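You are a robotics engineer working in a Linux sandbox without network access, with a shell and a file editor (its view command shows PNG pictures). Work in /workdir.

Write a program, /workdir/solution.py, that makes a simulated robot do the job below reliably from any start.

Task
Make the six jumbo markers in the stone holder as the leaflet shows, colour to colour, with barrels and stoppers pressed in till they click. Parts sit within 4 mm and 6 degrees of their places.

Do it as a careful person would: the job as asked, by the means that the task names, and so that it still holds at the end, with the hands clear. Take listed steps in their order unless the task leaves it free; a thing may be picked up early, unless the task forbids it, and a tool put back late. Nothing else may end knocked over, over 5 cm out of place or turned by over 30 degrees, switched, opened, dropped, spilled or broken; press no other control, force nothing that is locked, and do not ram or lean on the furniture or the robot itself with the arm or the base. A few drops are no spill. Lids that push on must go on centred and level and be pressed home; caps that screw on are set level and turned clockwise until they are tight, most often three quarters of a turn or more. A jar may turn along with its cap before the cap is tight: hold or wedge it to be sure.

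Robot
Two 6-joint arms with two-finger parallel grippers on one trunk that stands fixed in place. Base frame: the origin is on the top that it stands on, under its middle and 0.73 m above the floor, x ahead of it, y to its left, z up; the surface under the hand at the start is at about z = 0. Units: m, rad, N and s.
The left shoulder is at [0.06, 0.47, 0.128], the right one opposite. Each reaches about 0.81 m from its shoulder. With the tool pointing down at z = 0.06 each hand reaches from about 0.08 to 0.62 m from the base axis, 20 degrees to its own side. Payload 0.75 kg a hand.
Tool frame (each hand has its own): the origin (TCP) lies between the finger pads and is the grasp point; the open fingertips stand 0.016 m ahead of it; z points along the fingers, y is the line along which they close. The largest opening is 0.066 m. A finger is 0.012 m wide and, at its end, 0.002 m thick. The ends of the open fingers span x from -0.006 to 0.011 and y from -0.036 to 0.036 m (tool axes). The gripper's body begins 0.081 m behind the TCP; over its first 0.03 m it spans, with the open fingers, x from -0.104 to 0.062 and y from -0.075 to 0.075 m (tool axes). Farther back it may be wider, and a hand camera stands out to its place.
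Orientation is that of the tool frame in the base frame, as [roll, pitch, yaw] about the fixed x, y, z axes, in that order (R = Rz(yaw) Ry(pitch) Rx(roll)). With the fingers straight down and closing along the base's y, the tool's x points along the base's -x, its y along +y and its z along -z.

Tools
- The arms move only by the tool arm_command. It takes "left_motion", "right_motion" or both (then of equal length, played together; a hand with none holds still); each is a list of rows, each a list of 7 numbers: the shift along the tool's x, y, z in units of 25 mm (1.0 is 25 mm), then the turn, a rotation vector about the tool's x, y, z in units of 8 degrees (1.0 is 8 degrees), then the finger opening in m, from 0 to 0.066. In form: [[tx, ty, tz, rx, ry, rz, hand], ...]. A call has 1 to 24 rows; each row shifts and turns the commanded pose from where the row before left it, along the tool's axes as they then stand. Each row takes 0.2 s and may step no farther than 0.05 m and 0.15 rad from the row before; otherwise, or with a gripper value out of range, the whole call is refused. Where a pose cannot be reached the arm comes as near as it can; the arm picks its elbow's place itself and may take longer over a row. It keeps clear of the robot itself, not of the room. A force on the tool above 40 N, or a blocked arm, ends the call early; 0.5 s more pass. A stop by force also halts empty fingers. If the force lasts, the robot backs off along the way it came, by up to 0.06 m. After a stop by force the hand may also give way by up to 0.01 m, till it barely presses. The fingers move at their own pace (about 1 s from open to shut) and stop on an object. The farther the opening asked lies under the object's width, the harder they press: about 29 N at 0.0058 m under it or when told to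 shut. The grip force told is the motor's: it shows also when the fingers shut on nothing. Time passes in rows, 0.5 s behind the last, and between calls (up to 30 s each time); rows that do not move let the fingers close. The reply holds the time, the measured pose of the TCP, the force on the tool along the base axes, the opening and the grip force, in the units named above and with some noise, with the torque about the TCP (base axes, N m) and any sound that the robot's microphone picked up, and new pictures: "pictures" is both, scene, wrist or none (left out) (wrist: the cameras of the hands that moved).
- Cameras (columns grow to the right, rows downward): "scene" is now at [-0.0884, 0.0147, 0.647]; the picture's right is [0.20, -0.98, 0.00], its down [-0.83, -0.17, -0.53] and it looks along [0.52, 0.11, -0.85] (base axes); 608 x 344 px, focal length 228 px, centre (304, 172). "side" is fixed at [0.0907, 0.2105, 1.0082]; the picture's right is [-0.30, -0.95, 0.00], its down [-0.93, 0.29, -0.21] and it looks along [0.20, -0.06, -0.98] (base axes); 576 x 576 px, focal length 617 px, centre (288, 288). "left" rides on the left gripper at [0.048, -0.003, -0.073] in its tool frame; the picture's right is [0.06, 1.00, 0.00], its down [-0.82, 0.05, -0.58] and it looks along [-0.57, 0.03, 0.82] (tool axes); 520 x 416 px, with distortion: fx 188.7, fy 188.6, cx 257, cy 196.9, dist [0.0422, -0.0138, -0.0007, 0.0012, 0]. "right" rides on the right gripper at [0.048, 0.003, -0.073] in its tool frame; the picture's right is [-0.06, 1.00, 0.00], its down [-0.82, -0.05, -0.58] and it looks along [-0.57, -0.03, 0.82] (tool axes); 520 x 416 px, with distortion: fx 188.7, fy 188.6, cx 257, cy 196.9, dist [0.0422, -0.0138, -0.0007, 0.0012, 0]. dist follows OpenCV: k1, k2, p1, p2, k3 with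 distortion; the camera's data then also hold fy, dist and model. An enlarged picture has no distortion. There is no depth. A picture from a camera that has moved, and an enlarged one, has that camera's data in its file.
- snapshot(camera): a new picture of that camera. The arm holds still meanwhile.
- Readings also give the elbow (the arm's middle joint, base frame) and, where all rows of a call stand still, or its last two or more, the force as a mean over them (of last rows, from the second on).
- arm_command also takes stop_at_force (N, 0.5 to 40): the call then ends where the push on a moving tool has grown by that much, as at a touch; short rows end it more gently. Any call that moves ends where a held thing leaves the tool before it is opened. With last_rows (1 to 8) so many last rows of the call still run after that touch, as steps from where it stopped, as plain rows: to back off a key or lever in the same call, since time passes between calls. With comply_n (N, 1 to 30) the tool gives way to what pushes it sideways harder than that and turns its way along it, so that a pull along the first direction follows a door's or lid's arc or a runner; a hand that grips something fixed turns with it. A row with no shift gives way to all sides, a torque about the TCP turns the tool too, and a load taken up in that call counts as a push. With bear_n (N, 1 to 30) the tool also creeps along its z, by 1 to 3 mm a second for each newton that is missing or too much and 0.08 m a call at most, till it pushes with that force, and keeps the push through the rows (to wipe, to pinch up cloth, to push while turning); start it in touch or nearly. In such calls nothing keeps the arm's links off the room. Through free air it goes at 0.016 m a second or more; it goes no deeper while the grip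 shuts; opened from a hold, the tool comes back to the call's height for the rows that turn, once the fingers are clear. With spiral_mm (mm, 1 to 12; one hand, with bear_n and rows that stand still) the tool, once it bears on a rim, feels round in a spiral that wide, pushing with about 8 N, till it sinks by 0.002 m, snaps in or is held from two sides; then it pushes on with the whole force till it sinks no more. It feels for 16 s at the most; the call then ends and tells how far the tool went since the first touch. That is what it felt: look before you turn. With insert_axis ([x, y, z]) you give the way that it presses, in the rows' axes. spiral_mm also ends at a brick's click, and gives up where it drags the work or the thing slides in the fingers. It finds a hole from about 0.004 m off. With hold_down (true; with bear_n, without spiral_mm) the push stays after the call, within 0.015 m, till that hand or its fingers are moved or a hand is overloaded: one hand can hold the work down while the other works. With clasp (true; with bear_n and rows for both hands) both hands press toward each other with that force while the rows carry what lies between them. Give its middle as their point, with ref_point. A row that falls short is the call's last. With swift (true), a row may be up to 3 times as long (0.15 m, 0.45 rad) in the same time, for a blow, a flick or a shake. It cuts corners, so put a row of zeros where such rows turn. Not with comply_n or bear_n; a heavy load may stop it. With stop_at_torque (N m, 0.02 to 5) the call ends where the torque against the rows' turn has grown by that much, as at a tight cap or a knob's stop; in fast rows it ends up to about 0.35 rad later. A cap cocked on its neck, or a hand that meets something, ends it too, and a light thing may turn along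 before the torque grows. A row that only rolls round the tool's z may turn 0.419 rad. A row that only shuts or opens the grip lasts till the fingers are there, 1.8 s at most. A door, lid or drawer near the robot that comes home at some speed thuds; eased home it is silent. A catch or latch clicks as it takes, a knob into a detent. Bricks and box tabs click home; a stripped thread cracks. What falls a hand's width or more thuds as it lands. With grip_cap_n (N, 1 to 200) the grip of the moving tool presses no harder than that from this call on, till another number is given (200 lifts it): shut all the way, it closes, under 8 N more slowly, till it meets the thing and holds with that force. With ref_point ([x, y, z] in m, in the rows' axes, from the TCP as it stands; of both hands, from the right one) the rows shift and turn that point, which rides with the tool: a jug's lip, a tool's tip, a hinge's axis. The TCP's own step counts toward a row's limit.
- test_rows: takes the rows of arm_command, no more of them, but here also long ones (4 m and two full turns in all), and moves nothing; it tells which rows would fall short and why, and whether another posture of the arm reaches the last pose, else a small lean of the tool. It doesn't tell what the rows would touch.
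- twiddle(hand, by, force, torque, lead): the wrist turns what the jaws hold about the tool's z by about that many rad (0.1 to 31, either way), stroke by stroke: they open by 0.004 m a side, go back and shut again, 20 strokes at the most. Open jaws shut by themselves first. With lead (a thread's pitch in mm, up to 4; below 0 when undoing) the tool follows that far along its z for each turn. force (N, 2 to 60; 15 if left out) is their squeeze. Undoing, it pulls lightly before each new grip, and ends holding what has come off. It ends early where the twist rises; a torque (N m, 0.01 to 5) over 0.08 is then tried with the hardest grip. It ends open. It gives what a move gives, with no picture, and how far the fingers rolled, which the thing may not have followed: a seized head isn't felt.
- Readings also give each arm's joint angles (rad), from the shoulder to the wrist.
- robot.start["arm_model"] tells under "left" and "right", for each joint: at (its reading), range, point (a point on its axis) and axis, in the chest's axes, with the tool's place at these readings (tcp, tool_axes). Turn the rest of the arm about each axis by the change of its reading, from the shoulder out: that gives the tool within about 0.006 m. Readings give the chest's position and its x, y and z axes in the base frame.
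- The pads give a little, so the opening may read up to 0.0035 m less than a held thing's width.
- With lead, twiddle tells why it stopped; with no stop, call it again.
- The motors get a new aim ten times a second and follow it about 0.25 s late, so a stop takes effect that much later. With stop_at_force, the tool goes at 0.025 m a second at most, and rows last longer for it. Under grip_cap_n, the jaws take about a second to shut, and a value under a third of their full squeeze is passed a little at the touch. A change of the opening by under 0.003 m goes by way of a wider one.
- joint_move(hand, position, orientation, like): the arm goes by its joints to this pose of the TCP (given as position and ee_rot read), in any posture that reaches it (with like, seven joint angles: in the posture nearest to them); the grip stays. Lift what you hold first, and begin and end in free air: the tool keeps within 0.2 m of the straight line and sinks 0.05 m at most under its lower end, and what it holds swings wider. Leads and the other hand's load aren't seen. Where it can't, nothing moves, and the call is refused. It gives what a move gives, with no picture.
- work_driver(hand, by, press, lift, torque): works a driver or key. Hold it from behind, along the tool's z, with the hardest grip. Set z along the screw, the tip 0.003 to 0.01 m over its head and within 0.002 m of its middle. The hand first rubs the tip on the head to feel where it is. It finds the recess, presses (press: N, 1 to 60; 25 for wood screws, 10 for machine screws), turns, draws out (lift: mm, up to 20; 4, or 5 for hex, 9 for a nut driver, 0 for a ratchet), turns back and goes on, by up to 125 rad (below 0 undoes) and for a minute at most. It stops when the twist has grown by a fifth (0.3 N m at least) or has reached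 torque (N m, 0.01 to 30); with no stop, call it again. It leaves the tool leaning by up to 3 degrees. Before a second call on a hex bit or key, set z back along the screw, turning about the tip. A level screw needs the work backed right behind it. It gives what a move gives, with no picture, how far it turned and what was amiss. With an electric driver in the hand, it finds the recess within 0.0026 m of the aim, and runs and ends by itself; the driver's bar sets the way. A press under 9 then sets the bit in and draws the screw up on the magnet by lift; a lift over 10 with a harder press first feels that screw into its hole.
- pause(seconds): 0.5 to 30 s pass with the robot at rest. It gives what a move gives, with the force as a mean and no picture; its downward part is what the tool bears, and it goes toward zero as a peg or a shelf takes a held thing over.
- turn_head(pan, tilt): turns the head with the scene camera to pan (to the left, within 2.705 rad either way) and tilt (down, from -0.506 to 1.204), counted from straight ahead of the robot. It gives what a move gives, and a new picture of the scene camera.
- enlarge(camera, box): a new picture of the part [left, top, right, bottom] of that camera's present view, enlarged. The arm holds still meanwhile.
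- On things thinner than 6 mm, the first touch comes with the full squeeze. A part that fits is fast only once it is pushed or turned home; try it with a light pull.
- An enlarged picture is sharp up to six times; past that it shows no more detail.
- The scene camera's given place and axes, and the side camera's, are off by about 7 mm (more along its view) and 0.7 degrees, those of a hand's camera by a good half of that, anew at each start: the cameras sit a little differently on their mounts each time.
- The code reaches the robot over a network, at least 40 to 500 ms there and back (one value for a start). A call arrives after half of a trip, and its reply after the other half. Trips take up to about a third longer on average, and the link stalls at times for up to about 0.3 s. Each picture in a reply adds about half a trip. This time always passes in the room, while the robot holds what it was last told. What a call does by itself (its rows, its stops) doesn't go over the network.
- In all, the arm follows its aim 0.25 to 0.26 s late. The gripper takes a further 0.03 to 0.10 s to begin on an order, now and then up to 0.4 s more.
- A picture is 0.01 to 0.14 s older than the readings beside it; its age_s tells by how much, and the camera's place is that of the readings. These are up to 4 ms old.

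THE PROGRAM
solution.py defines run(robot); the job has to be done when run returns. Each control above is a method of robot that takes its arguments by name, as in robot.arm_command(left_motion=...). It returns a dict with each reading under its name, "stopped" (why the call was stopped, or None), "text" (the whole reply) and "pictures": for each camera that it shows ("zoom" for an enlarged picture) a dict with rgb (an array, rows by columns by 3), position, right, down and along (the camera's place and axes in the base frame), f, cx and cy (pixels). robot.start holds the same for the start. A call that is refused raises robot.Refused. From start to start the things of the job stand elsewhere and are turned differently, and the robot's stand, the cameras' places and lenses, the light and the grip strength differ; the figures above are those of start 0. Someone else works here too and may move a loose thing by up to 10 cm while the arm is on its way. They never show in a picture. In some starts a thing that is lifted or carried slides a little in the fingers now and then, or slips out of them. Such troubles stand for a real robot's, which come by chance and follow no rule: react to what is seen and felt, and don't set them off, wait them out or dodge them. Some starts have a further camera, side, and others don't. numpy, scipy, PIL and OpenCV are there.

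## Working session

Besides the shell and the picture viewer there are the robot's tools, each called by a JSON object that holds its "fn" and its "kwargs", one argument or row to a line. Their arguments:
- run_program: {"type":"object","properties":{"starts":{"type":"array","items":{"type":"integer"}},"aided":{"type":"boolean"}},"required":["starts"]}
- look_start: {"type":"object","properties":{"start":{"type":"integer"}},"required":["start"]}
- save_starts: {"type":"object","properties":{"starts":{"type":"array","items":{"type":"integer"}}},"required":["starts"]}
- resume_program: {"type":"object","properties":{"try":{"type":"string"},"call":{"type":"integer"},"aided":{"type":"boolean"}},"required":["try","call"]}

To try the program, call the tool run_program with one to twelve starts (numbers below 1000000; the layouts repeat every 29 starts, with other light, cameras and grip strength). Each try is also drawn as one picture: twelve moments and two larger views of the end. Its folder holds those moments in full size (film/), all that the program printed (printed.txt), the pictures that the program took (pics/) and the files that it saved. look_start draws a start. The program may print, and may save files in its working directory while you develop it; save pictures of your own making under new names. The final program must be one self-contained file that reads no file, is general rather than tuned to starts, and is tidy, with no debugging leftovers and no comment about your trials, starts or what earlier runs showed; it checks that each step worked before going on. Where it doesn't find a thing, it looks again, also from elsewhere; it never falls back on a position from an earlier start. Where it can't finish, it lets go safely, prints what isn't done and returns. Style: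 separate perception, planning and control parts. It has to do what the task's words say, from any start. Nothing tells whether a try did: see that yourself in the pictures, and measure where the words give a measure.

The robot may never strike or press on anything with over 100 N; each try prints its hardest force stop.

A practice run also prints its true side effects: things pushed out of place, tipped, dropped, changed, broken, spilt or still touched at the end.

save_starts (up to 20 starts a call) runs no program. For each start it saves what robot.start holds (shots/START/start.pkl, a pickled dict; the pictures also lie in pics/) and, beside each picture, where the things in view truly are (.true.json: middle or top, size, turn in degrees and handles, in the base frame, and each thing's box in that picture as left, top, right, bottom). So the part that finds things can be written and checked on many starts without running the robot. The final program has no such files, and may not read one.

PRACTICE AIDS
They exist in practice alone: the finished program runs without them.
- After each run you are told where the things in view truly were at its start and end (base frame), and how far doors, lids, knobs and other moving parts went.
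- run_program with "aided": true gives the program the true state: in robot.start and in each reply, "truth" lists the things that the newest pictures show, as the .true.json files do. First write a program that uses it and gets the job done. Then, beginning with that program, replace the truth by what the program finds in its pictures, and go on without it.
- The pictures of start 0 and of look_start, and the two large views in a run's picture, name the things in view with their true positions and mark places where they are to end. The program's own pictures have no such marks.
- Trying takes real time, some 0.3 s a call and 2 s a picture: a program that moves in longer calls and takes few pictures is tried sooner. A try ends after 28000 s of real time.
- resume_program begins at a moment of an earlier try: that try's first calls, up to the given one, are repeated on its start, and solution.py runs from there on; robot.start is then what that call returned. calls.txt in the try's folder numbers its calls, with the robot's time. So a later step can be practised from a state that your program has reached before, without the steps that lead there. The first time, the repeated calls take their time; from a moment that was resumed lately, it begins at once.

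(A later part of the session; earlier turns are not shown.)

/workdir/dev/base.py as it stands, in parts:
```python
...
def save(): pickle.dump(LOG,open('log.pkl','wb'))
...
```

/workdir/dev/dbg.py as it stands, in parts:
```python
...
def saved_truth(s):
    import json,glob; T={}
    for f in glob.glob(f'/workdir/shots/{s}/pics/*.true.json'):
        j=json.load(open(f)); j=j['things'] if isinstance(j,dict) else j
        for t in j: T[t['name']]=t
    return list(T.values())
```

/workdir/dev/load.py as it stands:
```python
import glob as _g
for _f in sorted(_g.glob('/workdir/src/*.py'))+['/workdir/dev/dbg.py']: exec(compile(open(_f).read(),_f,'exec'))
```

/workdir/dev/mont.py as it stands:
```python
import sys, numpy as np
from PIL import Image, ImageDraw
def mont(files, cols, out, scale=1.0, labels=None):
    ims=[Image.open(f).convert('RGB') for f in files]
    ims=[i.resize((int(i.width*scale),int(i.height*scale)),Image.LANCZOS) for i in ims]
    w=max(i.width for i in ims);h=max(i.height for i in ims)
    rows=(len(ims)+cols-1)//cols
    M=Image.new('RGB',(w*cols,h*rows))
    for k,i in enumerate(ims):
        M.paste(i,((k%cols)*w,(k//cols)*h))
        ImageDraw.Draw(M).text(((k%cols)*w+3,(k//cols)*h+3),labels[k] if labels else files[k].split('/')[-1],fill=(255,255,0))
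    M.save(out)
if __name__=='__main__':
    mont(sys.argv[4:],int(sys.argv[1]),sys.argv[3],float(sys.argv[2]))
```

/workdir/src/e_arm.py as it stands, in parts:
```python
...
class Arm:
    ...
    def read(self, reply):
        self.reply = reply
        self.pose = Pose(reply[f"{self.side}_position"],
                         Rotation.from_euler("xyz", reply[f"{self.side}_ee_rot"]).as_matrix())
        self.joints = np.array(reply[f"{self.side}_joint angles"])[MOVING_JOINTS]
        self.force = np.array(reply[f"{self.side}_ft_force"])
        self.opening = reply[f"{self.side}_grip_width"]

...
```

```bash
cd /workdir; ls runs runs/013_start1 runs/013_start1/pics shots/0 shots/0/pics start0 start0/pics; cat shots/3/pics/*scene.true.json | head -c 3500; echo; cat runs/010_start0/printed.txt | head -150 | cut -c1-220
```

```text
runs:
003_start8
004_start0
005_start0
006_start0
007_start0
008_start0
008_start5
009_start0
010_start0
011_start0
012_start0
013_start1
013_start13
013_start18
013_start19
013_start2
013_start8

runs/013_start1:
all.png
calls.txt
film
film.png
log.pkl
pics
pics.pkl
printed.txt
room.png
solution.py
t00.png
t01.png
t10.png
t11.png

runs/013_start1/pics:
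000_left.json
000_left.png
000_right.json
000_right.png
000_scene.json
000_scene.png
000_side.json
000_side.png
003_scene.json
003_scene.png
004_scene.json
004_scene.png
005_zoom.json
005_zoom.png
006_zoom.json
006_zoom.png
007_zoom.json
007_zoom.png
008_zoom.json
008_zoom.png

shots/0:
pics
start.pkl

shots/0/pics:
000_left.json
000_left.png
000_left.true.json
000_right.json
000_right.png
000_right.true.json
000_scene.json
000_scene.png
000_scene.true.json
000_side.json
000_side.png
000_side.true.json

start0:
pics

start0/pics:
000_left.json
000_left.png
000_right.json
000_right.png
000_scene.json
000_scene.png
000_side.json
000_side.png
{"time_s": 0.0, "things": [{"name": "stone marker holder", "centre": [0.23, 0.14, 0.02], "size": [0.27, 0.08, 0.04], "yaw": 168.0, "tilt": 0, "foot_top_z": [0.0, 0.04], "box": [246, 160, 307, 245]}, {"name": "red ink core", "centre": [0.27, -0.228, 0.047], "size": [0.012, 0.012, 0.085], "yaw": -85.0, "tilt": 0, "foot_top_z": [0.004, 0.089], "box": [398, 191, 410, 204]}, {"name": "orange ink core", "centre": [0.318, -0.224, 0.047], "size": [0.012, 0.012, 0.085], "yaw": -85.0, "tilt": 0, "foot_top_z": [0.004, 0.089], "box": [396, 176, 408, 191]}, {"name": "yellow ink core", "centre": [0.263, -0.132, 0.047], "size": [0.012, 0.012, 0.085], "yaw": -85.0, "tilt": 0, "foot_top_z": [0.004, 0.089], "box": [366, 188, 376, 202]}, {"name": "green ink core", "centre": [0.314, -0.176, 0.047], "size": [0.012, 0.012, 0.085], "yaw": -85.0, "tilt": 0, "foot_top_z": [0.004, 0.089], "box": [381, 175, 391, 189]}, {"name": "blue ink core", "centre": [0.267, -0.18, 0.047], "size": [0.012, 0.012, 0.085], "yaw": -85.0, "tilt": 0, "foot_top_z": [0.004, 0.089], "box": [382, 190, 393, 203]}, {"name": "purple ink core", "centre": [0.31, -0.128, 0.047], "size": [0.012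, 0.012, 0.085], "yaw": -85.0, "tilt": 0, "foot_top_z": [0.004, 0.089], "box": [365, 174, 374, 188]}, {"name": "red marker barrel", "centre": [0.285, 0.355, 0.071], "size": [0.019, 0.019, 0.13], "yaw": -56.0, "tilt": 0, "foot_top_z": [0.006, 0.136], "box": [204, 150, 221, 173]}, {"name": "red end stopper", "centre": [0.342, -0.088, 0.011], "size": [0.019, 0.019, 0.021], "yaw": -66.0, "tilt": 0, "foot_top_z": [0.0, 0.021], "box": [351, 175, 357, 182]}, {"name": "orange marker barrel", "centre": [0.219, 0.368, 0.071], "size": [0.019, 0.019, 0.13], "yaw": -56.0, "tilt": 0, "foot_top_z": [0.006, 0.136], "box": [190, 168, 209, 191]}, {"name": "orange end stopper", "centre": [0.442, -0.192, 0.011], "size": [0.019, 0.019, 0.021], "yaw": -147.0, "tilt": 0, "foot_top_z": [0.0, 0.021], "box": [382, 156, 388, 162]}, {"name": "yellow marker barrel", "centre": [0.312, 0.315, 0.071], "size": [0.019, 0.019, 0.13], "yaw": -56.0, "tilt": 0, "foot_top_z": [0.006, 0.136], "box": [220, 144, 235, 165]}, {"name": "yellow end stopper", "centre": [0.368, 0.005, 0.011], "size": [0.019, 0.019, 0.021], "yaw": 110.0, "tilt": 0, "foot_top_z": [0.0, 0.021], "box": [324, 165, 330, 172]}, {"name": "green marker barrel", "centre": [0.272, 0.288, 0.071], "size": [0.019, 0.019, 0.13], "yaw": -56.0, "tilt": 0, "foot_top_z": [0.006, 0.136], "box": [224, 156, 239, 180]}, {"name": "green end stopper", "centre": [0.216, -0.03, 0.011], "size": [0.019, 0.019, 0.021], "yaw": 18.0, "tilt": 0, "foot_top_z": [0.0, 0.021], "box": [330, 207, 337, 215]}, {"name": "blue marker barrel", "centre": [0.259, 0.395, 0.071], "size": [0.019, 0.019, 0.13], "yaw": -56.0, "tilt": 0, "foot_top_z": [0.006, 0.136], "box": [187, 155, 206, 179]}]}
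mount [ 50.22   1.75 -77.28] 1.0
   [r t=3.6 n=10 p=[ 280.7 -399.1  249.4] e=[ 0.7  0.9 -0.6] f=[4.6 0.9 1.3] w=66.1 gf=0.0]  
   [l t=6.6 n=10 p=[369.2 383.5 181.7] e=[ 0.72 -0.63  2.61] f=[0.  0.  2.4] w=39.7 gf=0.1]  
look l02_pick 380 0.74 dp [-0.32  0.34  0.02] dR [-0.47 -0.83  0.97] stated [ 47.29  -2.64 -71.93]
   [l t=9.1 n=1 p=[368.3 383.9 168. ] e=[ 0.01 -0.35  2.49] f=[ 0.1 -0.1  2.8] w=39.7 gf=0.1]  
   [l t=9.8 n=1 p=[368.3 384.1 162.9] e=[-0.25 -0.07  3.42] f=[-0.5  0.2  2.9] w=39.7 gf=0.1]  
   [l t=10.6 n=1 p=[369.8 383.4 159.9] e=[ 0.99 -0.59  3.65] f=[-0.6  0.6  2.9] w=39.7 gf=0.1]  
   [l t=11.4 n=1 p=[367.8 383.8 156.2] e=[-0.12 -0.49  1.95] f=[ 2.  -0.8  2.8] w=39.7 gf=0.1]  
   [l t=12.1 n=1 p=[365.6 384.3 170.7] e=[-2.83  0.05 -7.55] f=[ 0.8 -0.5 -3.6] w=39.7 gf=0.0]  
   [l t=12.9 n=1 p=[368.6 383.7 172. ] e=[-2.72 -0.05  1.27] f=[-0.9  0.3  1.3] w=39.7 gf=0.0]  
   [l t=13.7 n=1 p=[370.6 383.1 166. ] e=[-0.83 -0.66  3.51] f=[0.5 0.3 3. ] w=39.7 gf=0.0]  
   [l t=14.4 n=1 p=[369.2 383.9 160.9] e=[-0.62 -0.43  3.35] f=[ 0.3 -0.6  2.8] w=39.7 gf=0.0]  
   [l t=15.2 n=1 p=[369.5 383.4 158.9] e=[-0.13 -0.85  3.48] f=[ 0.  -0.2  3. ] w=39.7 gf=0.1]  
   [l t=15.9 n=1 p=[369.5 383.7 156.6] e=[ 0.22 -0.72  3.18] f=[-0.9 -0.8  3.4] w=39.7 gf=0.0]  
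look l03_pick 391 0.7 dp [-0.31  0.22  0.24] dR [-0.49 -0.86  0.97] stated [ 46.91  -2.68 -72.08]
  own fit [ 0.7  -0.23 -0.71] [0. 0. 1.] 0.9398907103825137
   [l t=18.7 n=1 p=[370.  383.5 144.2] e=[ 0.72 -0.88  4.26] f=[-0.5 -0.4  3.2] w=39.7 gf=0.1]  
   [l t=19.4 n=1 p=[369.5 383.7 137.4] e=[ 0.46 -0.75  4.12] f=[-0.2 -0.4  3. ] w=39.7 gf=0.2]  
   [l t=20.2 n=1 p=[369.6 383.8 134.5] e=[ 0.56 -0.61  4.14] f=[-0.6  0.2  2.6] w=39.7 gf=0.2]  
   [l t=21.0 n=1 p=[369.9 383.7 131.8] e=[ 0.91 -0.62  3.44] f=[0.1 0.5 2.6] w=39.7 gf=0.1]  
  grasp miss [ 0.42 -0.01 -0.36]
   [l t=22.1 n=1 p=[369.9 383.6 131.6] e=[ 0.91 -0.72  3.24] f=[-0.2  0.7  5.4] w=17.4 gf=28.6]  
  expect [-4.59 -0.13 -3.82] [-19.    -0.71]
   [l t=23.5 n=4 p=[367.4 383.7 171.7] e=[-1.59 -0.62 -6.66] f=[ 1.6 -1.1 -3.8] w=17.3 gf=29.2]  
   [l t=24.9 n=4 p=[368.5 385.6 284.2] e=[-0.49  1.28 -4.16] f=[-0.7  1.4 -4.2] w=17.3 gf=28.7]  
   [l t=26.8 n=7 p=[284.1 175.5 277.1] e=[-1.91  4.21 -0.21] f=[-2.4  3.3 -3.2] w=16.9 gf=28.2]  
   [l t=27.8 n=2 p=[285.9 173.1 214.1] e=[-0.11  1.81  6.79] f=[-0.2 -0.3  2. ] w=16.9 gf=28.9]  
  held [-3.87 -0.04 -4.63] axis [-16.81  -0.32] 164 0.9
look l04_place 304 0.97 dp [-0.96  0.26  1.96] dR [-1.18 -0.55  0.39] stated [ 47.16  -2.07 -71.51]
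   [l t=31.1 n=1 p=[287.5 171.7 195.4] e=[0.42 1.13 5.36] f=[ 0.6 -0.9  2.1] w=16.9 gf=29.2]  
   [l t=31.9 n=1 p=[286.4 171.2 183.1] e=[0.24 0.4  5.37] f=[ 0.6 -0.7  2.6] w=16.9 gf=28.8]  
   [l t=32.7 n=1 p=[286.5 171.4 178. ] e=[0.31 0.22 5.81] f=[0.2 0.7 3.6] w=16.9 gf=29.2]  
   [l t=33.4 n=1 p=[286.3 171.4 174.4] e=[0.22 0.01 4.94] f=[0.2 0.5 3.3] w=16.9 gf=28.7]  
   [l t=34.2 n=1 p=[285.9 171.8 172.4] e=[-0.17  0.2   4.94] f=[ 0.1 -0.9  2.9] w=16.9 gf=29.1]  
  held [-3.75 -0.03 -4.8 ] axis [-16.73  -0.2 ] 169 0.92
look l06_place 311 0.93 dp [-0.54  0.12  2.21] dR [-1.28 -0.42  0.44] stated [ 46.89  -1.94 -72.16]
  tip miss [-0.42 -0.55  7.75]
   [l t=37.1 n=1 p=[286.7 172.  169.3] e=[0.42 0.12 5.  ] f=[ 0.6 -0.6  2.4] w=16.9 gf=29.1]  
   [l t=37.8 n=1 p=[286.7 171.8 166.9] e=[ 0.62 -0.26  4.6 ] f=[ 0.3 -0.1  1.7] w=16.9 gf=28.3]  
   [l t=38.6 n=1 p=[285.3 173.6 178.5] e=[-0.59  1.27 -7.8 ] f=[ 0.6 -1.1 -3.2] w=16.9 gf=29.1]  
   [l t=39.4 n=1 p=[287.1 172.  179.1] e=[-1.54  3.24 -0.63] f=[-2.3  3.2 -1.3] w=16.9 gf=29.3]  
   [l t=40.1 n=1 p=[289.8 168.6 177.9] e=[0.92 0.79 5.03] f=[-0.3 -0.5  2.5] w=16.9 gf=29.4]  
   [l t=40.9 n=1 p=[287.1 171.7 168.3] e=[1.35 0.51 1.62] f=[ 2.3 -2.4  1.4] w=16.9 gf=28.8]  
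   [l t=41.7 n=1 p=[287.3 172.  166.7] e=[1.56 0.9  2.02] f=[ 1.2 -2.4  1.3] w=17.0 gf=28.7]  
  tip miss [0.45 0.35 2.04]
   [l t=42.4 n=1 p=[286.1 171.4 163.2] e=[0.58 0.47 3.52] f=[ 2.3 -0.8  2.5] w=17.0 gf=28.9]  
  tip [-0.52 -0.55 -1.45]
   [l t=43.2 n=1 p=[286.6 170.9 159.3] e=[ 0.82 -0.3   4.62] f=[ 1.  -0.4  2.8] w=17.0 gf=29.4]  
  tip [ 0.28 -1.45 -5.35]
   [l t=44.0 n=1 p=[286.6 171.7 154.8] e=[ 0.96 -0.23  5.12] f=[-0.3 -0.2  3.5] w=17.0 gf=28.8]  
  tip [ 0.29 -0.65 -9.85]
   [l t=44.7 n=1 p=[287.4 171.7 151. ] e=[ 1.91 -0.56  6.32] f=[ 0.6 -1.5  5.6] w=17.0 gf=29.0]  
  tip [  1.67  -1.   -13.64]
   [l t=45.5 n=1 p=[286.9 171.9 146.7] e=[ 2.24 -0.85  7.02] f=[0.6 0.5 6.2] w=17.0 gf=29.0]  
  tip [  1.46  -1.21 -17.93]
   [l t=46.2 n=1 p=[287.5 171.7 144.2] e=[ 3.57 -1.66  9.52] f=[ 1.6 -1.1 10.9] w=16.9 gf=29.1]  
  tip [  2.42  -2.08 -20.42]
   [l t=47.0 n=1 p=[287.4 172.3 139.8] e=[ 4.68 -2.1  10.12] f=[1.6 0.  9.6] w=16.9 gf=28.9]  
  tip [  2.97  -2.1  -24.79]
   [l t=47.8 n=1 p=[286.3 173.  135.7] e=[ 5.07 -2.45 11.02] f=[ 2.3 -1.7 10.1] w=16.9 gf=29.3]   heard: snap
  tip [  2.02  -1.6  -28.88]
  held [-2.54  0.35 -6.95] axis [-21.26  -0.47] 104 0.57
look l07_in 278 0.95 dp [-0.94 -0.15  2.32] dR [-1.29 -0.51  0.41] stated [ 47.27  -2.24 -72.26]
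  tip [ -4.77   8.36 -27.11]
   [l t=50.4 n=1 p=[286.8 172.5 134.6] e=[ 0.5 -0.5  1.9] f=[ 0.6 -2.3  5.8] w=16.9 gf=29.1]  
   [l t=52.2 n=1 p=[286.8 172.6 134.6] e=[ 0.5 -0.4  1.9] f=[ 1.  -1.7  1.9] w=34.9 gf=0.0]  
   [l t=53.2 n=2 p=[285.2 173.1 185.4] e=[-1.1  0.1 -7.3] f=[ 0.8 -0.4 -3.2] w=34.9 gf=0.2]  
   [l t=56.2 n=12 p=[360.4 -74.5 135.3] e=[0.07 0.65 6.72] f=[ 0.3 -2.   2.1] w=30.3 gf=0.1]  
look l08_pick 412 0.75 dp [-0.98  0.12  3.23] dR [-1.35 -0.19  0.36] stated [ 47.79  -2.02 -71.75]
   [l t=59.1 n=1 p=[360.8 -75.1 118.6] e=[0.49 0.5  6.31] f=[ 0.8 -0.6  3.1] w=30.3 gf=0.1]  
   [l t=59.9 n=1 p=[361.  -75.9 110.9] e=[ 0.91 -0.14  5.72] f=[-0.2 -1.3  2.4] w=30.3 gf=0.0]  
   [l t=60.6 n=1 p=[361.1 -76.1 108.8] e=[ 1.33 -0.58  6.49] f=[ 0.8 -0.5  2.7] w=30.3 gf=0.0]  
   [l t=61.4 n=1 p=[360.6 -74.9 104.8] e=[1.49 0.   4.49] f=[ 1.  -0.9  2.9] w=30.3 gf=0.1]  
look l09_pick 368 0.74 dp [-0.99 -0.51  5.1 ] dR [-0.58  0.05  0.33] stated [ 47.7   -1.85 -72.25]
  own fit [-0.95  1.65  1.45] [-0.01  0.01  1.  ] 0.5866666666666667
   [l t=64.1 n=1 p=[359.9 -73.8  93.6] e=[ 1.86 -0.52  6.23] f=[ 1.1 -0.5  2.5] w=30.3 gf=0.0]  
   [l t=64.9 n=1 p=[359.3 -72.6  85.9] e=[1.51 0.33 5.3 ] f=[ 0.2 -1.1  2.3] w=30.3 gf=0.0]  
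   [l t=65.7 n=1 p=[359.1 -72.7  82.5] e=[1.26 0.49 4.44] f=[-0.7  1.   2.7] w=30.3 gf=0.2]  
   [l t=66.4 n=1 p=[359.7 -73.3  81.3] e=[1.7  0.09 5.24] f=[-1.   0.2  2.2] w=30.3 gf=0.0]  
  grasp miss [ 0.28 -0.17  0.04]
   [l t=67.4 n=1 p=[359.2 -73.7  80.2] e=[ 1.2  -0.31  4.14] f=[-0.8  2.4  4.2] w=10.8 gf=28.6]  
  expect [-9.98  0.48 -1.95] [-35.84  -0.31]
   [l t=68.6 n=3 p=[357.4 -71.1  96.2] e=[ -0.6    2.29 -19.86] f=[ 0.9 -1.6 -4. ] w=10.8 gf=28.0]  
   [l t=69.5 n=2 p=[357.8 -72.4 166.5] e=[ -0.2    0.99 -19.56] f=[ 2.  -1.4 -3.7] w=10.8 gf=29.0]  
   [l t=71.7 n=8 p=[284.9 171.4 255.5] e=[ 1.38 -3.82 -0.31] f=[ 2.8 -3.9  1.3] w=10.8 gf=29.1]  
   [l t=72.5 n=1 p=[284.6 172.  255.1] e=[ 1.08 -3.22 -0.71] f=[ 4.2 -4.4  1. ] w=10.8 gf=29.0]  
  held [-5.87  0.35 -4.42] axis [-30.7    0.27] 109 0.69
look l10_place 217 0.97 dp [-1.71 -0.94  3.9 ] dR [-0.77 -0.48  0.48] stated [ 47.44  -1.87 -72.09]
   [l t=75.9 n=1 p=[284.9 173.7 242.6] e=[-2.13  1.43  0.17] f=[-2.8  3.3 -3.5] w=10.8 gf=29.5]  
   [l t=76.6 n=1 p=[286.8 171.1 238.5] e=[-1.9  -0.15  5.51] f=[-0.7  0.   3.1] w=10.8 gf=29.1]  
   [l t=77.4 n=1 p=[286.7 172.4 229.5] e=[-1.76 -0.56  3.7 ] f=[ 1.4 -2.4  2.3] w=10.8 gf=29.0]  
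   [l t=78.2 n=1 p=[286.5 173.  226.8] e=[-1.94 -0.1   3.24] f=[ 0.4 -1.9  2.3] w=10.8 gf=28.9]  
   [l t=78.9 n=1 p=[287.2 172.9 225.7] e=[-1.38 -0.09  4.14] f=[ 0.  -1.3  2.6] w=10.8 gf=29.1]  
  held [-5.71  0.39 -4.56] axis [-30.    0.4] 98 0.63
look l12_place 289 0.96 dp [-2.04 -0.18  4.38] dR [-0.76 -0.64  0.49] stated [ 47.8   -2.2  -72.21]
  tip miss [0.85 0.06 8.81]
   [l t=81.6 n=1 p=[287.2 173.  222.5] e=[-0.96  0.03  4.69] f=[0.  0.2 3. ] w=10.8 gf=29.0]  
   [l t=82.3 n=1 p=[286.9 173.8 219.7] e=[-0.78  0.85  3.89] f=[ 0.8 -0.6  3. ] w=10.8 gf=29.2]  
   [l t=83.3 n=1 p=[286.1 174.2 235.2] e=[-1.35  1.79 -4.61] f=[ 0.3  1.2 -3.1] w=10.8 gf=29.1]  
   [l t=84.1 n=1 p=[287.5 171.8 235.7] e=[-0.96  1.47  4.86] f=[-0.3  0.2  3.4] w=10.8 gf=28.6]  
   [l t=84.8 n=1 p=[287.  173.  225.9] e=[-0.42  1.73  4.3 ] f=[ 0.6 -0.7  3.1] w=10.8 gf=29.0]  
   [l t=85.6 n=1 p=[286.1 172.7 221.9] e=[-1.02  1.49  4.16] f=[ 1.9 -0.9  3.4] w=10.8 gf=29.7]  
   [l t=86.4 n=1 p=[286.3 172.5 220.5] e=[-0.94  1.22  4.76] f=[0.6 0.5 2.5] w=10.8 gf=29.3]  
   [l t=87.1 n=1 p=[286.1 172.4 219.2] e=[-1.12  0.88  5.46] f=[-0.1 -0.1  2.2] w=10.8 gf=28.8]  
  tip miss [-0.15 -0.57  2.32]
   [l t=87.9 n=1 p=[285.8 172.8 213.9] e=[-1.49  1.    5.16] f=[0.3 0.2 2.8] w=10.8 gf=29.2]  
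  tip [-0.4  -0.23 -2.98]
   [l t=88.7 n=1 p=[286.4 172.2 208.7] e=[-1.09  0.28  4.96] f=[-1.1  0.2  3.1] w=10.8 gf=28.7]  
  tip [ 0.15 -0.77 -8.18]
   [l t=89.4 n=1 p=[286.4 172.6 203.5] e=[-1.01  0.29  4.76] f=[-0.4 -0.3  2.1] w=10.8 gf=29.3]  
  tip [  0.15  -0.37 -13.38]
   [l t=90.2 n=1 p=[286.3 172.8 198.3] e=[-1.04  0.31  4.56] f=[-0.4 -0.6  2.8] w=10.8 gf=28.9]  
  tip [  0.1   -0.24 -18.58]
   [l t=91.0 n=1 p=[286.1 172.8 193.2] e=[-1.19  0.19  4.46] f=[ 0.3 -1.   2.8] w=10.8 gf=29.4]  
  tip [ -0.09  -0.13 -23.68]
   [l t=91.7 n=1 p=[286.1 172.7 188.3] e=[-1.24  0.03  4.56] f=[-1.3 -0.3  3.7] w=10.8 gf=28.3]  
  tip [ -0.05  -0.4  -28.58]
   [l t=92.5 n=1 p=[286.6 172.3 183.3] e=[-0.76 -0.57  4.56] f=[-0.4 -0.4  3.5] w=10.8 gf=29.4]  
  tip [  0.3   -0.61 -33.59]
   [l t=93.2 n=1 p=[286.3 172.7 178.3] e=[-0.91 -0.48  4.56] f=[-0.3 -0.9  3. ] w=10.8 gf=29.4]  
  tip [  0.    -0.21 -38.59]
   [l t=94.0 n=1 p=[286.3 172.7 173.8] e=[-0.91 -0.58  5.06] f=[-0.6 -0.1  3. ] w=10.8 gf=29.3]  
  tip [  0.    -0.21 -43.09]
   [l t=94.8 n=1 p=[286.4 172.8 168.1] e=[-0.81 -0.59  4.36] f=[-1.5 -0.5  3.9] w=10.8 gf=28.8]  
  tip [  0.1   -0.11 -48.79]
  held [-6.09 -1.24 -5.24] axis [-38.35  -3.14] 59 0.36
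look l13_in 343 0.79 dp [-2.1   0.76  1.38] dR [-1.65 -0.99  0.27] stated [ 47.56  -2.02 -72.04]
  tip [ -4.89  11.06 -50.44]
   [l t=97.4 n=1 p=[286.5 172.9 167.4] e=[-0.71 -0.49  3.66] f=[ 0.2 -1.3  3.1] w=29.8 gf=0.0]  
  TRUTH [([0.286, 0.17, 0.087], 1)]
   [l t=98.5 n=1 p=[285.7 175.8 185.9] e=[-1.51  2.41 -7.84] f=[ 1.1 -0.8 -3.1] w=29.8 gf=0.1]  
   [l t=101.7 n=11 p=[221.1  40.   67.7] e=[ 2.21 -1.55  5.53] f=[ 0.2 -0.5  2.5] w=39.7 gf=0.0]  
look l15_pick 57 0.68 dp [-2.38  2.18  4.58] dR [-1.65 -0.99  0.27] stated [ 48.01  -1.78 -72.01]
   [l t=103.8 n=1 p=[219.7  40.   51.4] e=[ 2.55 -1.67  6.13] f=[ 0.  -1.   2.3] w=39.7 gf=0.0]  
   [l t=104.5 n=1 p=[219.   39.5  43. ] e=[ 2.11 -2.23  5.67] f=[ 0.3 -0.7  2.7] w=39.7 gf=0.1]  
   [l t=105.3 n=1 p=[218.7  40.   38.7] e=[ 1.73 -2.04  4.69] f=[ 0.1 -0.7  2.8] w=39.7 gf=0.0]  
   [l t=106.1 n=1 p=[218.7  39.9  37.7] e=[ 1.49 -2.21  5.69] f=[ 0.3 -0.5  3.8] w=39.7 gf=0.1]  
look l16_pick 69 0.77 dp [-2.53  2.3   4.43] dR [-1.64 -0.99  0.27] stated [ 47.73  -1.63 -71.87]
  own fit [ 0.06 -0.07 -0.2 ] [-0.01  0.02  1.  ] 0.6931818181818182
   [l t=108.4 n=1 p=[218.9  39.1  29.8] e=[ 1.36 -3.03  5.37] f=[ 0.4 -0.6  2.9] w=39.7 gf=0.1]  
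   [l t=109.2 n=1 p=[218.6  39.4  26.5] e=[ 0.82 -3.14  5.3 ] f=[ 0.7 -0.7  2.6] w=39.7 gf=0.1]  
   [l t=109.9 n=1 p=[218.2  39.8  24.7] e=[ 0.04 -3.01  5.5 ] f=[ 0.3 -0.2  2.7] w=39.7 gf=0.1]  
  grasp miss [-1.15 -0.15  0.76]
   [l t=111.1 n=1 p=[218.1  40.1  23.3] e=[-0.06 -2.71  4.1 ] f=[-0.8  0.2  4. ] w=17.5 gf=29.4]  
  expect [-3.15  1.09  7.36] [-27.68   0.63]
   [l t=112.9 n=6 p=[217.   43.  208.3] e=[ -1.16   0.19 -10.9 ] f=[-0.1 -0.5 -3.4] w=17.5 gf=28.8]  
   [l t=114.5 n=5 p=[283.9 168.3 201.1] e=[-1.31 -2.84 -3.5 ] f=[ 3.7 -5.   1.7] w=17.5 gf=29.1]  
  held [-2.19  0.07  6.69] axis [-23.1   -0.07] 71 0.77
look l17_place 355 0.83 dp [-2.22  1.3   1.24] dR [-1.7  -0.94  0.18] stated [ 47.33  -2.08 -72.09]
   [l t=118.2 n=1 p=[284.6 172.1 192.9] e=[-2.22  0.67  0.05] f=[-3.7  3.7 -3.1] w=17.5 gf=29.1]  
```

```bash
cd /workdir; python3 dev/mont.py 2 1.3 /tmp/m.png runs/013_start2/t00.png runs/013_start2/t10.png runs/013_start2/t01.png runs/013_start2/t11.png; ls runs/013_start2
```

```text
all.png
calls.txt
film
film.png
log.pkl
pics
pics.pkl
printed.txt
room.png
solution.py
t00.png
t01.png
t10.png
t11.png
```

View /tmp/m.png

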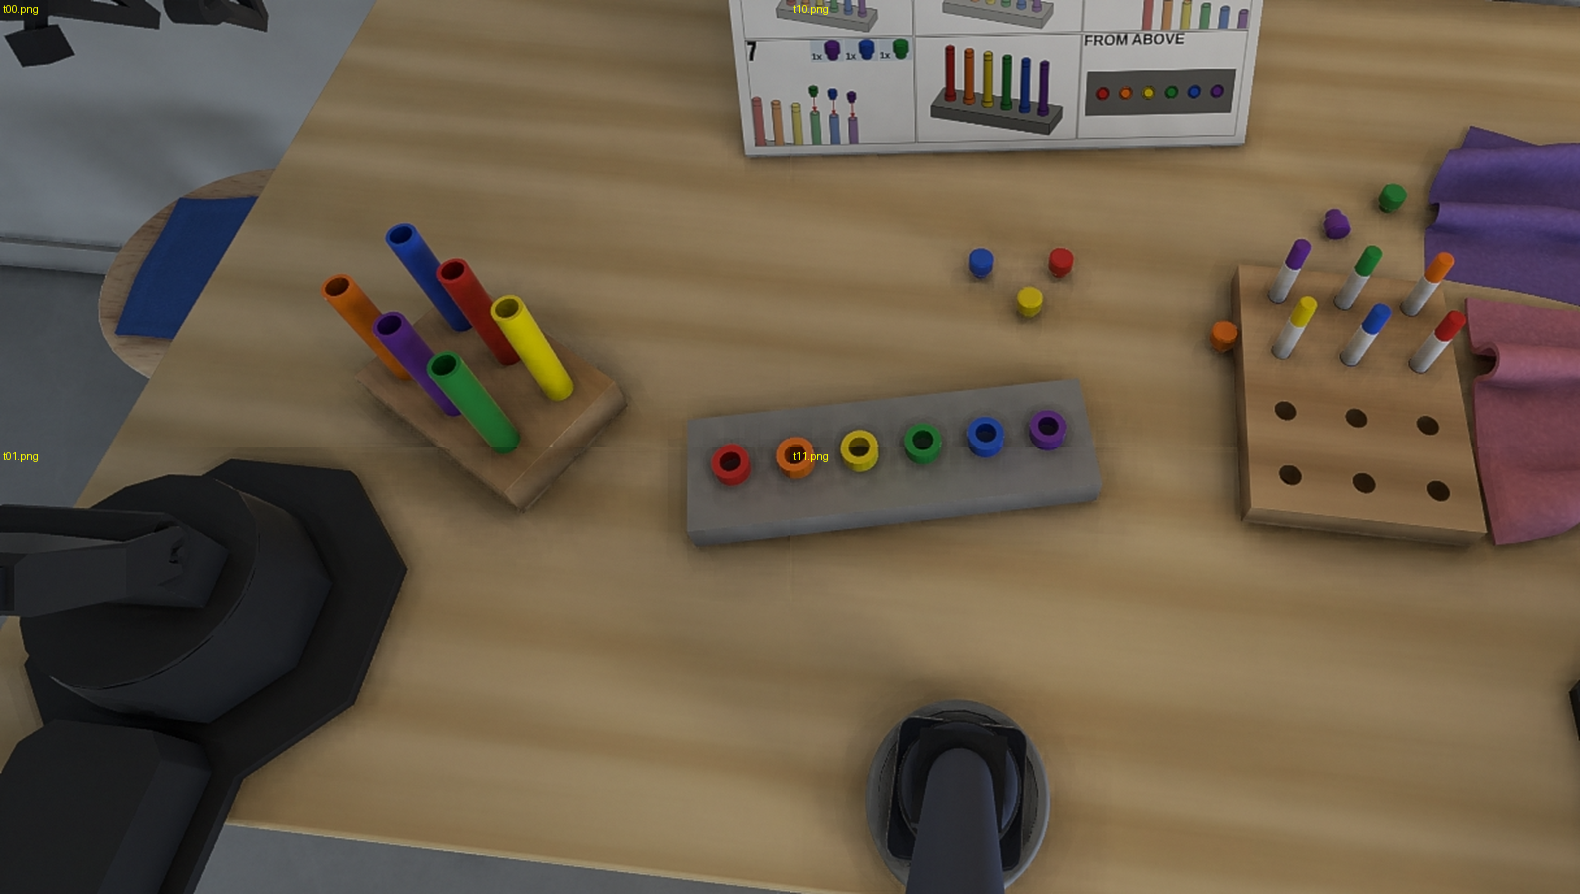

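```bash
cd /workdir; tail -40 runs/010_start0/printed.txt | cut -c1-200; python3 - <<'E'
import pickle
P=pickle.load(open('runs/013_start2/pics.pkl','rb'))
for k,v in P.items(): print(k,{a:(b if a!='rgb' else b.shape) for a,b in v.items()})
E
```

```text
   [l t=111.1 n=1 p=[218.1  40.1  23.3] e=[-0.06 -2.71  4.1 ] f=[-0.8  0.2  4. ] w=17.5 gf=29.4]  
  expect [-3.15  1.09  7.36] [-27.68   0.63]
   [l t=112.9 n=6 p=[217.   43.  208.3] e=[ -1.16   0.19 -10.9 ] f=[-0.1 -0.5 -3.4] w=17.5 gf=28.8]  
   [l t=114.5 n=5 p=[283.9 168.3 201.1] e=[-1.31 -2.84 -3.5 ] f=[ 3.7 -5.   1.7] w=17.5 gf=29.1]  
  held [-2.19  0.07  6.69] axis [-23.1   -0.07] 71 0.77
look l17_place 355 0.83 dp [-2.22  1.3   1.24] dR [-1.7  -0.94  0.18] stated [ 47.33  -2.08 -72.09]
   [l t=118.2 n=1 p=[284.6 172.1 192.9] e=[-2.22  0.67  0.05] f=[-3.7  3.7 -3.1] w=17.5 gf=29.1]  
   [l t=118.9 n=1 p=[287.2 170.2 188.2] e=[-1.4  -0.75  4.74] f=[0.1 0.3 3.1] w=17.5 gf=28.9]  
   [l t=119.7 n=1 p=[286.6 171.7 181.7] e=[-1.4  -0.62  5.05] f=[ 0.9 -0.8  2.8] w=17.5 gf=29.0]  
   [l t=120.4 n=1 p=[286.6 171.9 179.4] e=[-1.38 -0.41  5.99] f=[-0.2 -0.8  3. ] w=17.5 gf=28.9]  
   [l t=121.2 n=1 p=[286.8 171.8 177.3] e=[-1.15 -0.41  5.89] f=[-0.2 -0.2  3.5] w=17.5 gf=29.3]  
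   [l t=122.0 n=1 p=[286.9 171.5 175.3] e=[-0.9  -0.69  5.89] f=[ 0.1 -0.4  3.2] w=17.5 gf=28.7]  
  held [-1.81  0.17  5.4 ] axis [-26.75   1.04] 50 0.56
look l19_place 392 0.84 dp [-2.03  1.21  1.33] dR [-1.67 -1.08  0.29] stated [ 47.53  -2.07 -72.28]
  tip miss [-0.94  1.29  8.63]
   [l t=124.7 n=1 p=[288.  171.  172.1] e=[-0.65 -0.03  6.34] f=[-0.3 -0.9  2.9] w=17.5 gf=29.1]  
   [l t=125.4 n=1 p=[287.9 171.  168.9] e=[-0.66  0.38  5.14] f=[ 0.4 -0.7  2.6] w=17.5 gf=28.8]  
   [l t=126.2 n=1 p=[287.4 171.5 181.7] e=[-1.12  1.28 -6.06] f=[ 0.3 -0.8 -3.1] w=17.5 gf=28.7]  
   [l t=127.0 n=1 p=[289.1 169.3 183. ] e=[-0.16  0.69  2.41] f=[ 0.8 -0.3  0.8] w=17.5 gf=28.8]  
   [l t=127.7 n=1 p=[288.4 169.6 177.1] e=[0.19 0.33 4.4 ] f=[ 0.7 -1.5  2.7] w=17.5 gf=29.0]  
   [l t=128.5 n=1 p=[287.9 169.9 173.4] e=[-0.07  0.36  5.34] f=[ 1.3 -0.6  2. ] w=17.5 gf=28.3]  
   [l t=129.3 n=1 p=[287.7 170.  171.4] e=[-0.27  0.32  5.94] f=[0.  0.2 2.2] w=17.5 gf=29.6]  
   [l t=130.0 n=1 p=[287.8 170.  168.6] e=[-0.25  0.21  5.14] f=[ 1.2 -0.3  3.1] w=17.5 gf=29.3]  
  tip miss [-0.06 -0.22  1.93]
   [l t=130.8 n=1 p=[287.5 170.  166.2] e=[-0.59  0.1   5.74] f=[ 0.  -0.1  2.6] w=17.5 gf=29.0]  
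  tip [-0.36 -0.22 -0.47]
   [l t=131.6 n=1 p=[288.1 170.2 163.8] e=[-0.17  0.19  6.34] f=[ 0.9 -0.9  3.4] w=17.5 gf=29.0]  
  tip [ 0.31 -0.03 -2.87]
   [l t=132.3 n=1 p=[288.5 169.6 160.5] e=[ 0.39 -0.42  6.04] f=[-0.2 -1.4  2.3] w=17.5 gf=29.4]  
  tip [ 0.66 -0.6  -6.17]
   [l t=133.1 n=1 p=[288.5 169.9 157.8] e=[ 0.72 -0.43  6.34] f=[-0.6 -0.4  4.5] w=17.5 gf=28.8]  
  tip [ 0.71 -0.33 -8.87]
   [l t=133.8 n=1 p=[288.7 169.3 156.5] e=[ 1.27 -1.19  8.04] f=[-0.2 -0.5  6.6] w=17.5 gf=29.2]   heard: snap
  tip [  0.97  -1.06 -10.16]
  held [ 3.67  1.25 -1.57] axis [-26.7   10.31] 32 0.36
look l20_in 363 0.82 dp [-1.78  0.21  2.02] dR [-1.33 -0.88  0.38] stated [ 47.22  -2.06 -71.93]
  tip [-5.17  3.09 -5.09]
   [l t=136.3 n=1 p=[289.4 167.9 156.4] e=[ 0.7 -1.4  2.9] f=[ 3.  -3.6  4.1] w=17.5 gf=28.7]  
   [l t=138.2 n=1 p=[289.4 167.9 156.3] e=[ 0.7 -1.4  2.8] f=[ 1.5 -1.6  0.7] w=34.5 gf=0.1]  
   [l t=138.9 n=1 p=[286.9 171.  176.3] e=[-1.8  1.7 -7.2] f=[ 0.6 -0.7 -3.7] w=34.5 gf=0.1]  
room {'position': array([-5.890e-02,  2.000e-04,  7.116e-01]), 'right': array([ 0.0015, -1.    ,  0.    ]), 'down': array([-2.973e-01, -5.000e-04, -9.548e-01]), 'along': array([ 0.9548,  0.0015, -0.2973]), 'f': 283.3, 'cx': 304.0, 'cy': 172.0, 'age_s': 0.104, 'rgb': (344, 608, 3)}
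all {'position': array([-0.0863,  0.0075,  0.6479]), 'right': array([ 0.1007, -0.9949,  0.    ]), 'down': array([-0.8371, -0.0847, -0.5404]), 'along': array([ 0.5376,  0.0544, -0.8414]), 'f': 283.3, 'cx': 304.0, 'cy': 172.0, 'age_s': 0.096, 'rgb': (344, 608, 3)}
t00 {'position': array([-0.0863,  0.0075,  0.6479]), 'right': array([ 0.1007, -0.9949,  0.    ]), 'down': array([-0.8372, -0.0848, -0.5403]), 'along': array([ 0.5375,  0.0544, -0.8415]), 'f': 775.2, 'cx': 723.1, 'cy': 251.5, 'age_s': 0.085, 'rgb': (344, 608, 3), 'box': (np.float64(39.846328087933585), np.float64(80.13499265752311), np.float64(261.8909753523561), np.float64(205.76551676765692))}
t01 {'position': array([-0.0863,  0.0075,  0.6479]), 'right': array([ 0.1007, -0.9949,  0.    ]), 'down': array([-0.8372, -0.0848, -0.5403]), 'along': array([ 0.5375,  0.0544, -0.8415]), 'f': 775.4, 'cx': 723.2, 'cy': -92.4, 'age_s': 0.107, 'rgb': (344, 608, 3), 'box': (np.float64(39.846328087933585), np.float64(205.76551676765692), np.float64(261.8909753523561), np.float64(331.3960408777907))}
t10 {'position': array([-0.0863,  0.0075,  0.6479]), 'right': array([ 0.1007, -0.9949,  0.    ]), 'down': array([-0.8372, -0.0848, -0.5403]), 'along': array([ 0.5375,  0.0544, -0.8415]), 'f': 775.2, 'cx': 115.4, 'cy': 251.5, 'age_s': 0.085, 'rgb': (344, 608, 3), 'box': (np.float64(261.8909753523561), np.float64(80.13499265752311), np.float64(483.9356226167787), np.float64(205.76551676765692))}
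t11 {'position': array([-0.0863,  0.0075,  0.6479]), 'right': array([ 0.1007, -0.9949,  0.    ]), 'down': array([-0.8372, -0.0848, -0.5403]), 'along': array([ 0.5375,  0.0544, -0.8415]), 'f': 775.8, 'cx': 115.3, 'cy': -92.6, 'age_s': 0.094, 'rgb': (344, 608, 3), 'box': (np.float64(261.8909753523561), np.float64(205.76551676765692), np.float64(483.9356226167787), np.float64(331.3960408777907))}
```

```bash
cd /workdir; python3 - <<'E'
from PIL import Image
a=Image.open('runs/013_start2/t10.png').crop((380,120,500,220)).resize((720,600),Image.BICUBIC)
b=Image.open('shots/2/pics/000_right.png').resize((750,600))
m=Image.new('RGB',(1470,600)); m.paste(a,(0,0)); m.paste(b,(720,0)); m.save('/tmp/m.png')
E
python3 - <<'E'
exec(open('/workdir/dev/load.py').read())
for s in range(29):
    T=saved_truth(s); print(s,[(t['name'][:3],t['tilt'],t['foot_top_z']) for t in T if 'stopper' in t['name'] and (t['tilt']!=0 or t['foot_top_z'][1]!=0.021)], [t['name'] for t in T if not any(k in t['name'] for k in ('stopper','core','barrel','holder'))])
E
```

```text
0 [] []
1 [] []
2 [] []
3 [] []
4 [] []
5 [] []
6 [] []
7 [] []
8 [] []
9 [] []
10 [('red', 92, [-0.001, 0.021])] []
11 [] []
12 [] []
13 [] []
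14 [('ora', 95, [-0.004, 0.024])] []
15 [] []
16 [] []
17 [] []
18 [] []
19 [] []
20 [] []
21 [] []
22 [] []
23 [] []
24 [('ora', 90, [-0.004, 0.023])] []
25 [('gre', 90, [-0.003, 0.022])] []
26 [] []
27 [] []
28 [] []
```

View /tmp/m.png

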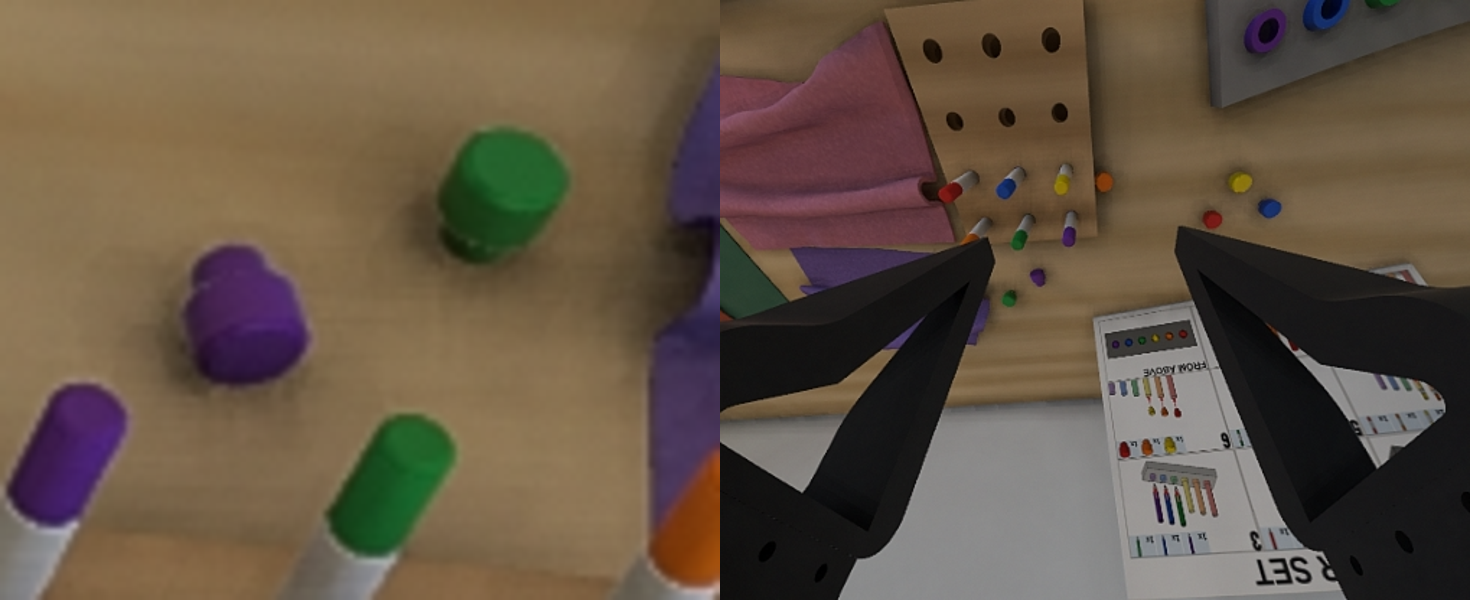

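```bash
cd /workdir; python3 - <<'E'
exec(open('/workdir/dev/load.py').read())
import os
for s in range(40):
    T=saved_truth(s); 
    odd=[(t['name'],t['centre'],t['yaw'],t['tilt'],t['foot_top_z']) for t in T if (t['tilt']!=0 or t['foot_top_z'][1] not in (0.021,0.089,0.136,0.04))]
    print(s,len(T),odd, os.path.exists(f'shots/{s}/pics/000_side.png'))
E
```

```text
0 16 [] True
1 16 [] True
2 16 [] True
3 16 [] True
4 16 [] True
5 16 [] True
6 16 [] True
7 16 [] True
8 16 [] True
9 16 [] True
10 16 [('red end stopper', [0.361, -0.29, 0.01], 5.0, 92, [-0.001, 0.021])] True
11 16 [] True
12 16 [] True
13 16 [] True
14 16 [('orange end stopper', [0.354, -0.246, 0.01], -1.0, 95, [-0.004, 0.024])] True
15 16 [] True
16 16 [] True
17 16 [] True
18 16 [] True
19 16 [] True
20 16 [] True
21 16 [] True
22 16 [] True
23 16 [] True
24 16 [('orange end stopper', [0.284, 0.059, 0.01], -11.0, 90, [-0.004, 0.023])] True
25 16 [('green end stopper', [0.449, -0.212, 0.009], -98.0, 90, [-0.003, 0.022])] True
26 16 [] True
27 16 [] True
28 16 [] True
29 16 [] True
30 16 [] True
31 16 [] True
32 16 [] True
33 16 [] True
34 16 [] True
35 16 [] True
36 16 [] True
37 16 [] True
38 16 [] True
39 16 [('red end stopper', [0.361, -0.29, 0.01], 5.0, 92, [-0.001, 0.021])] True
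```

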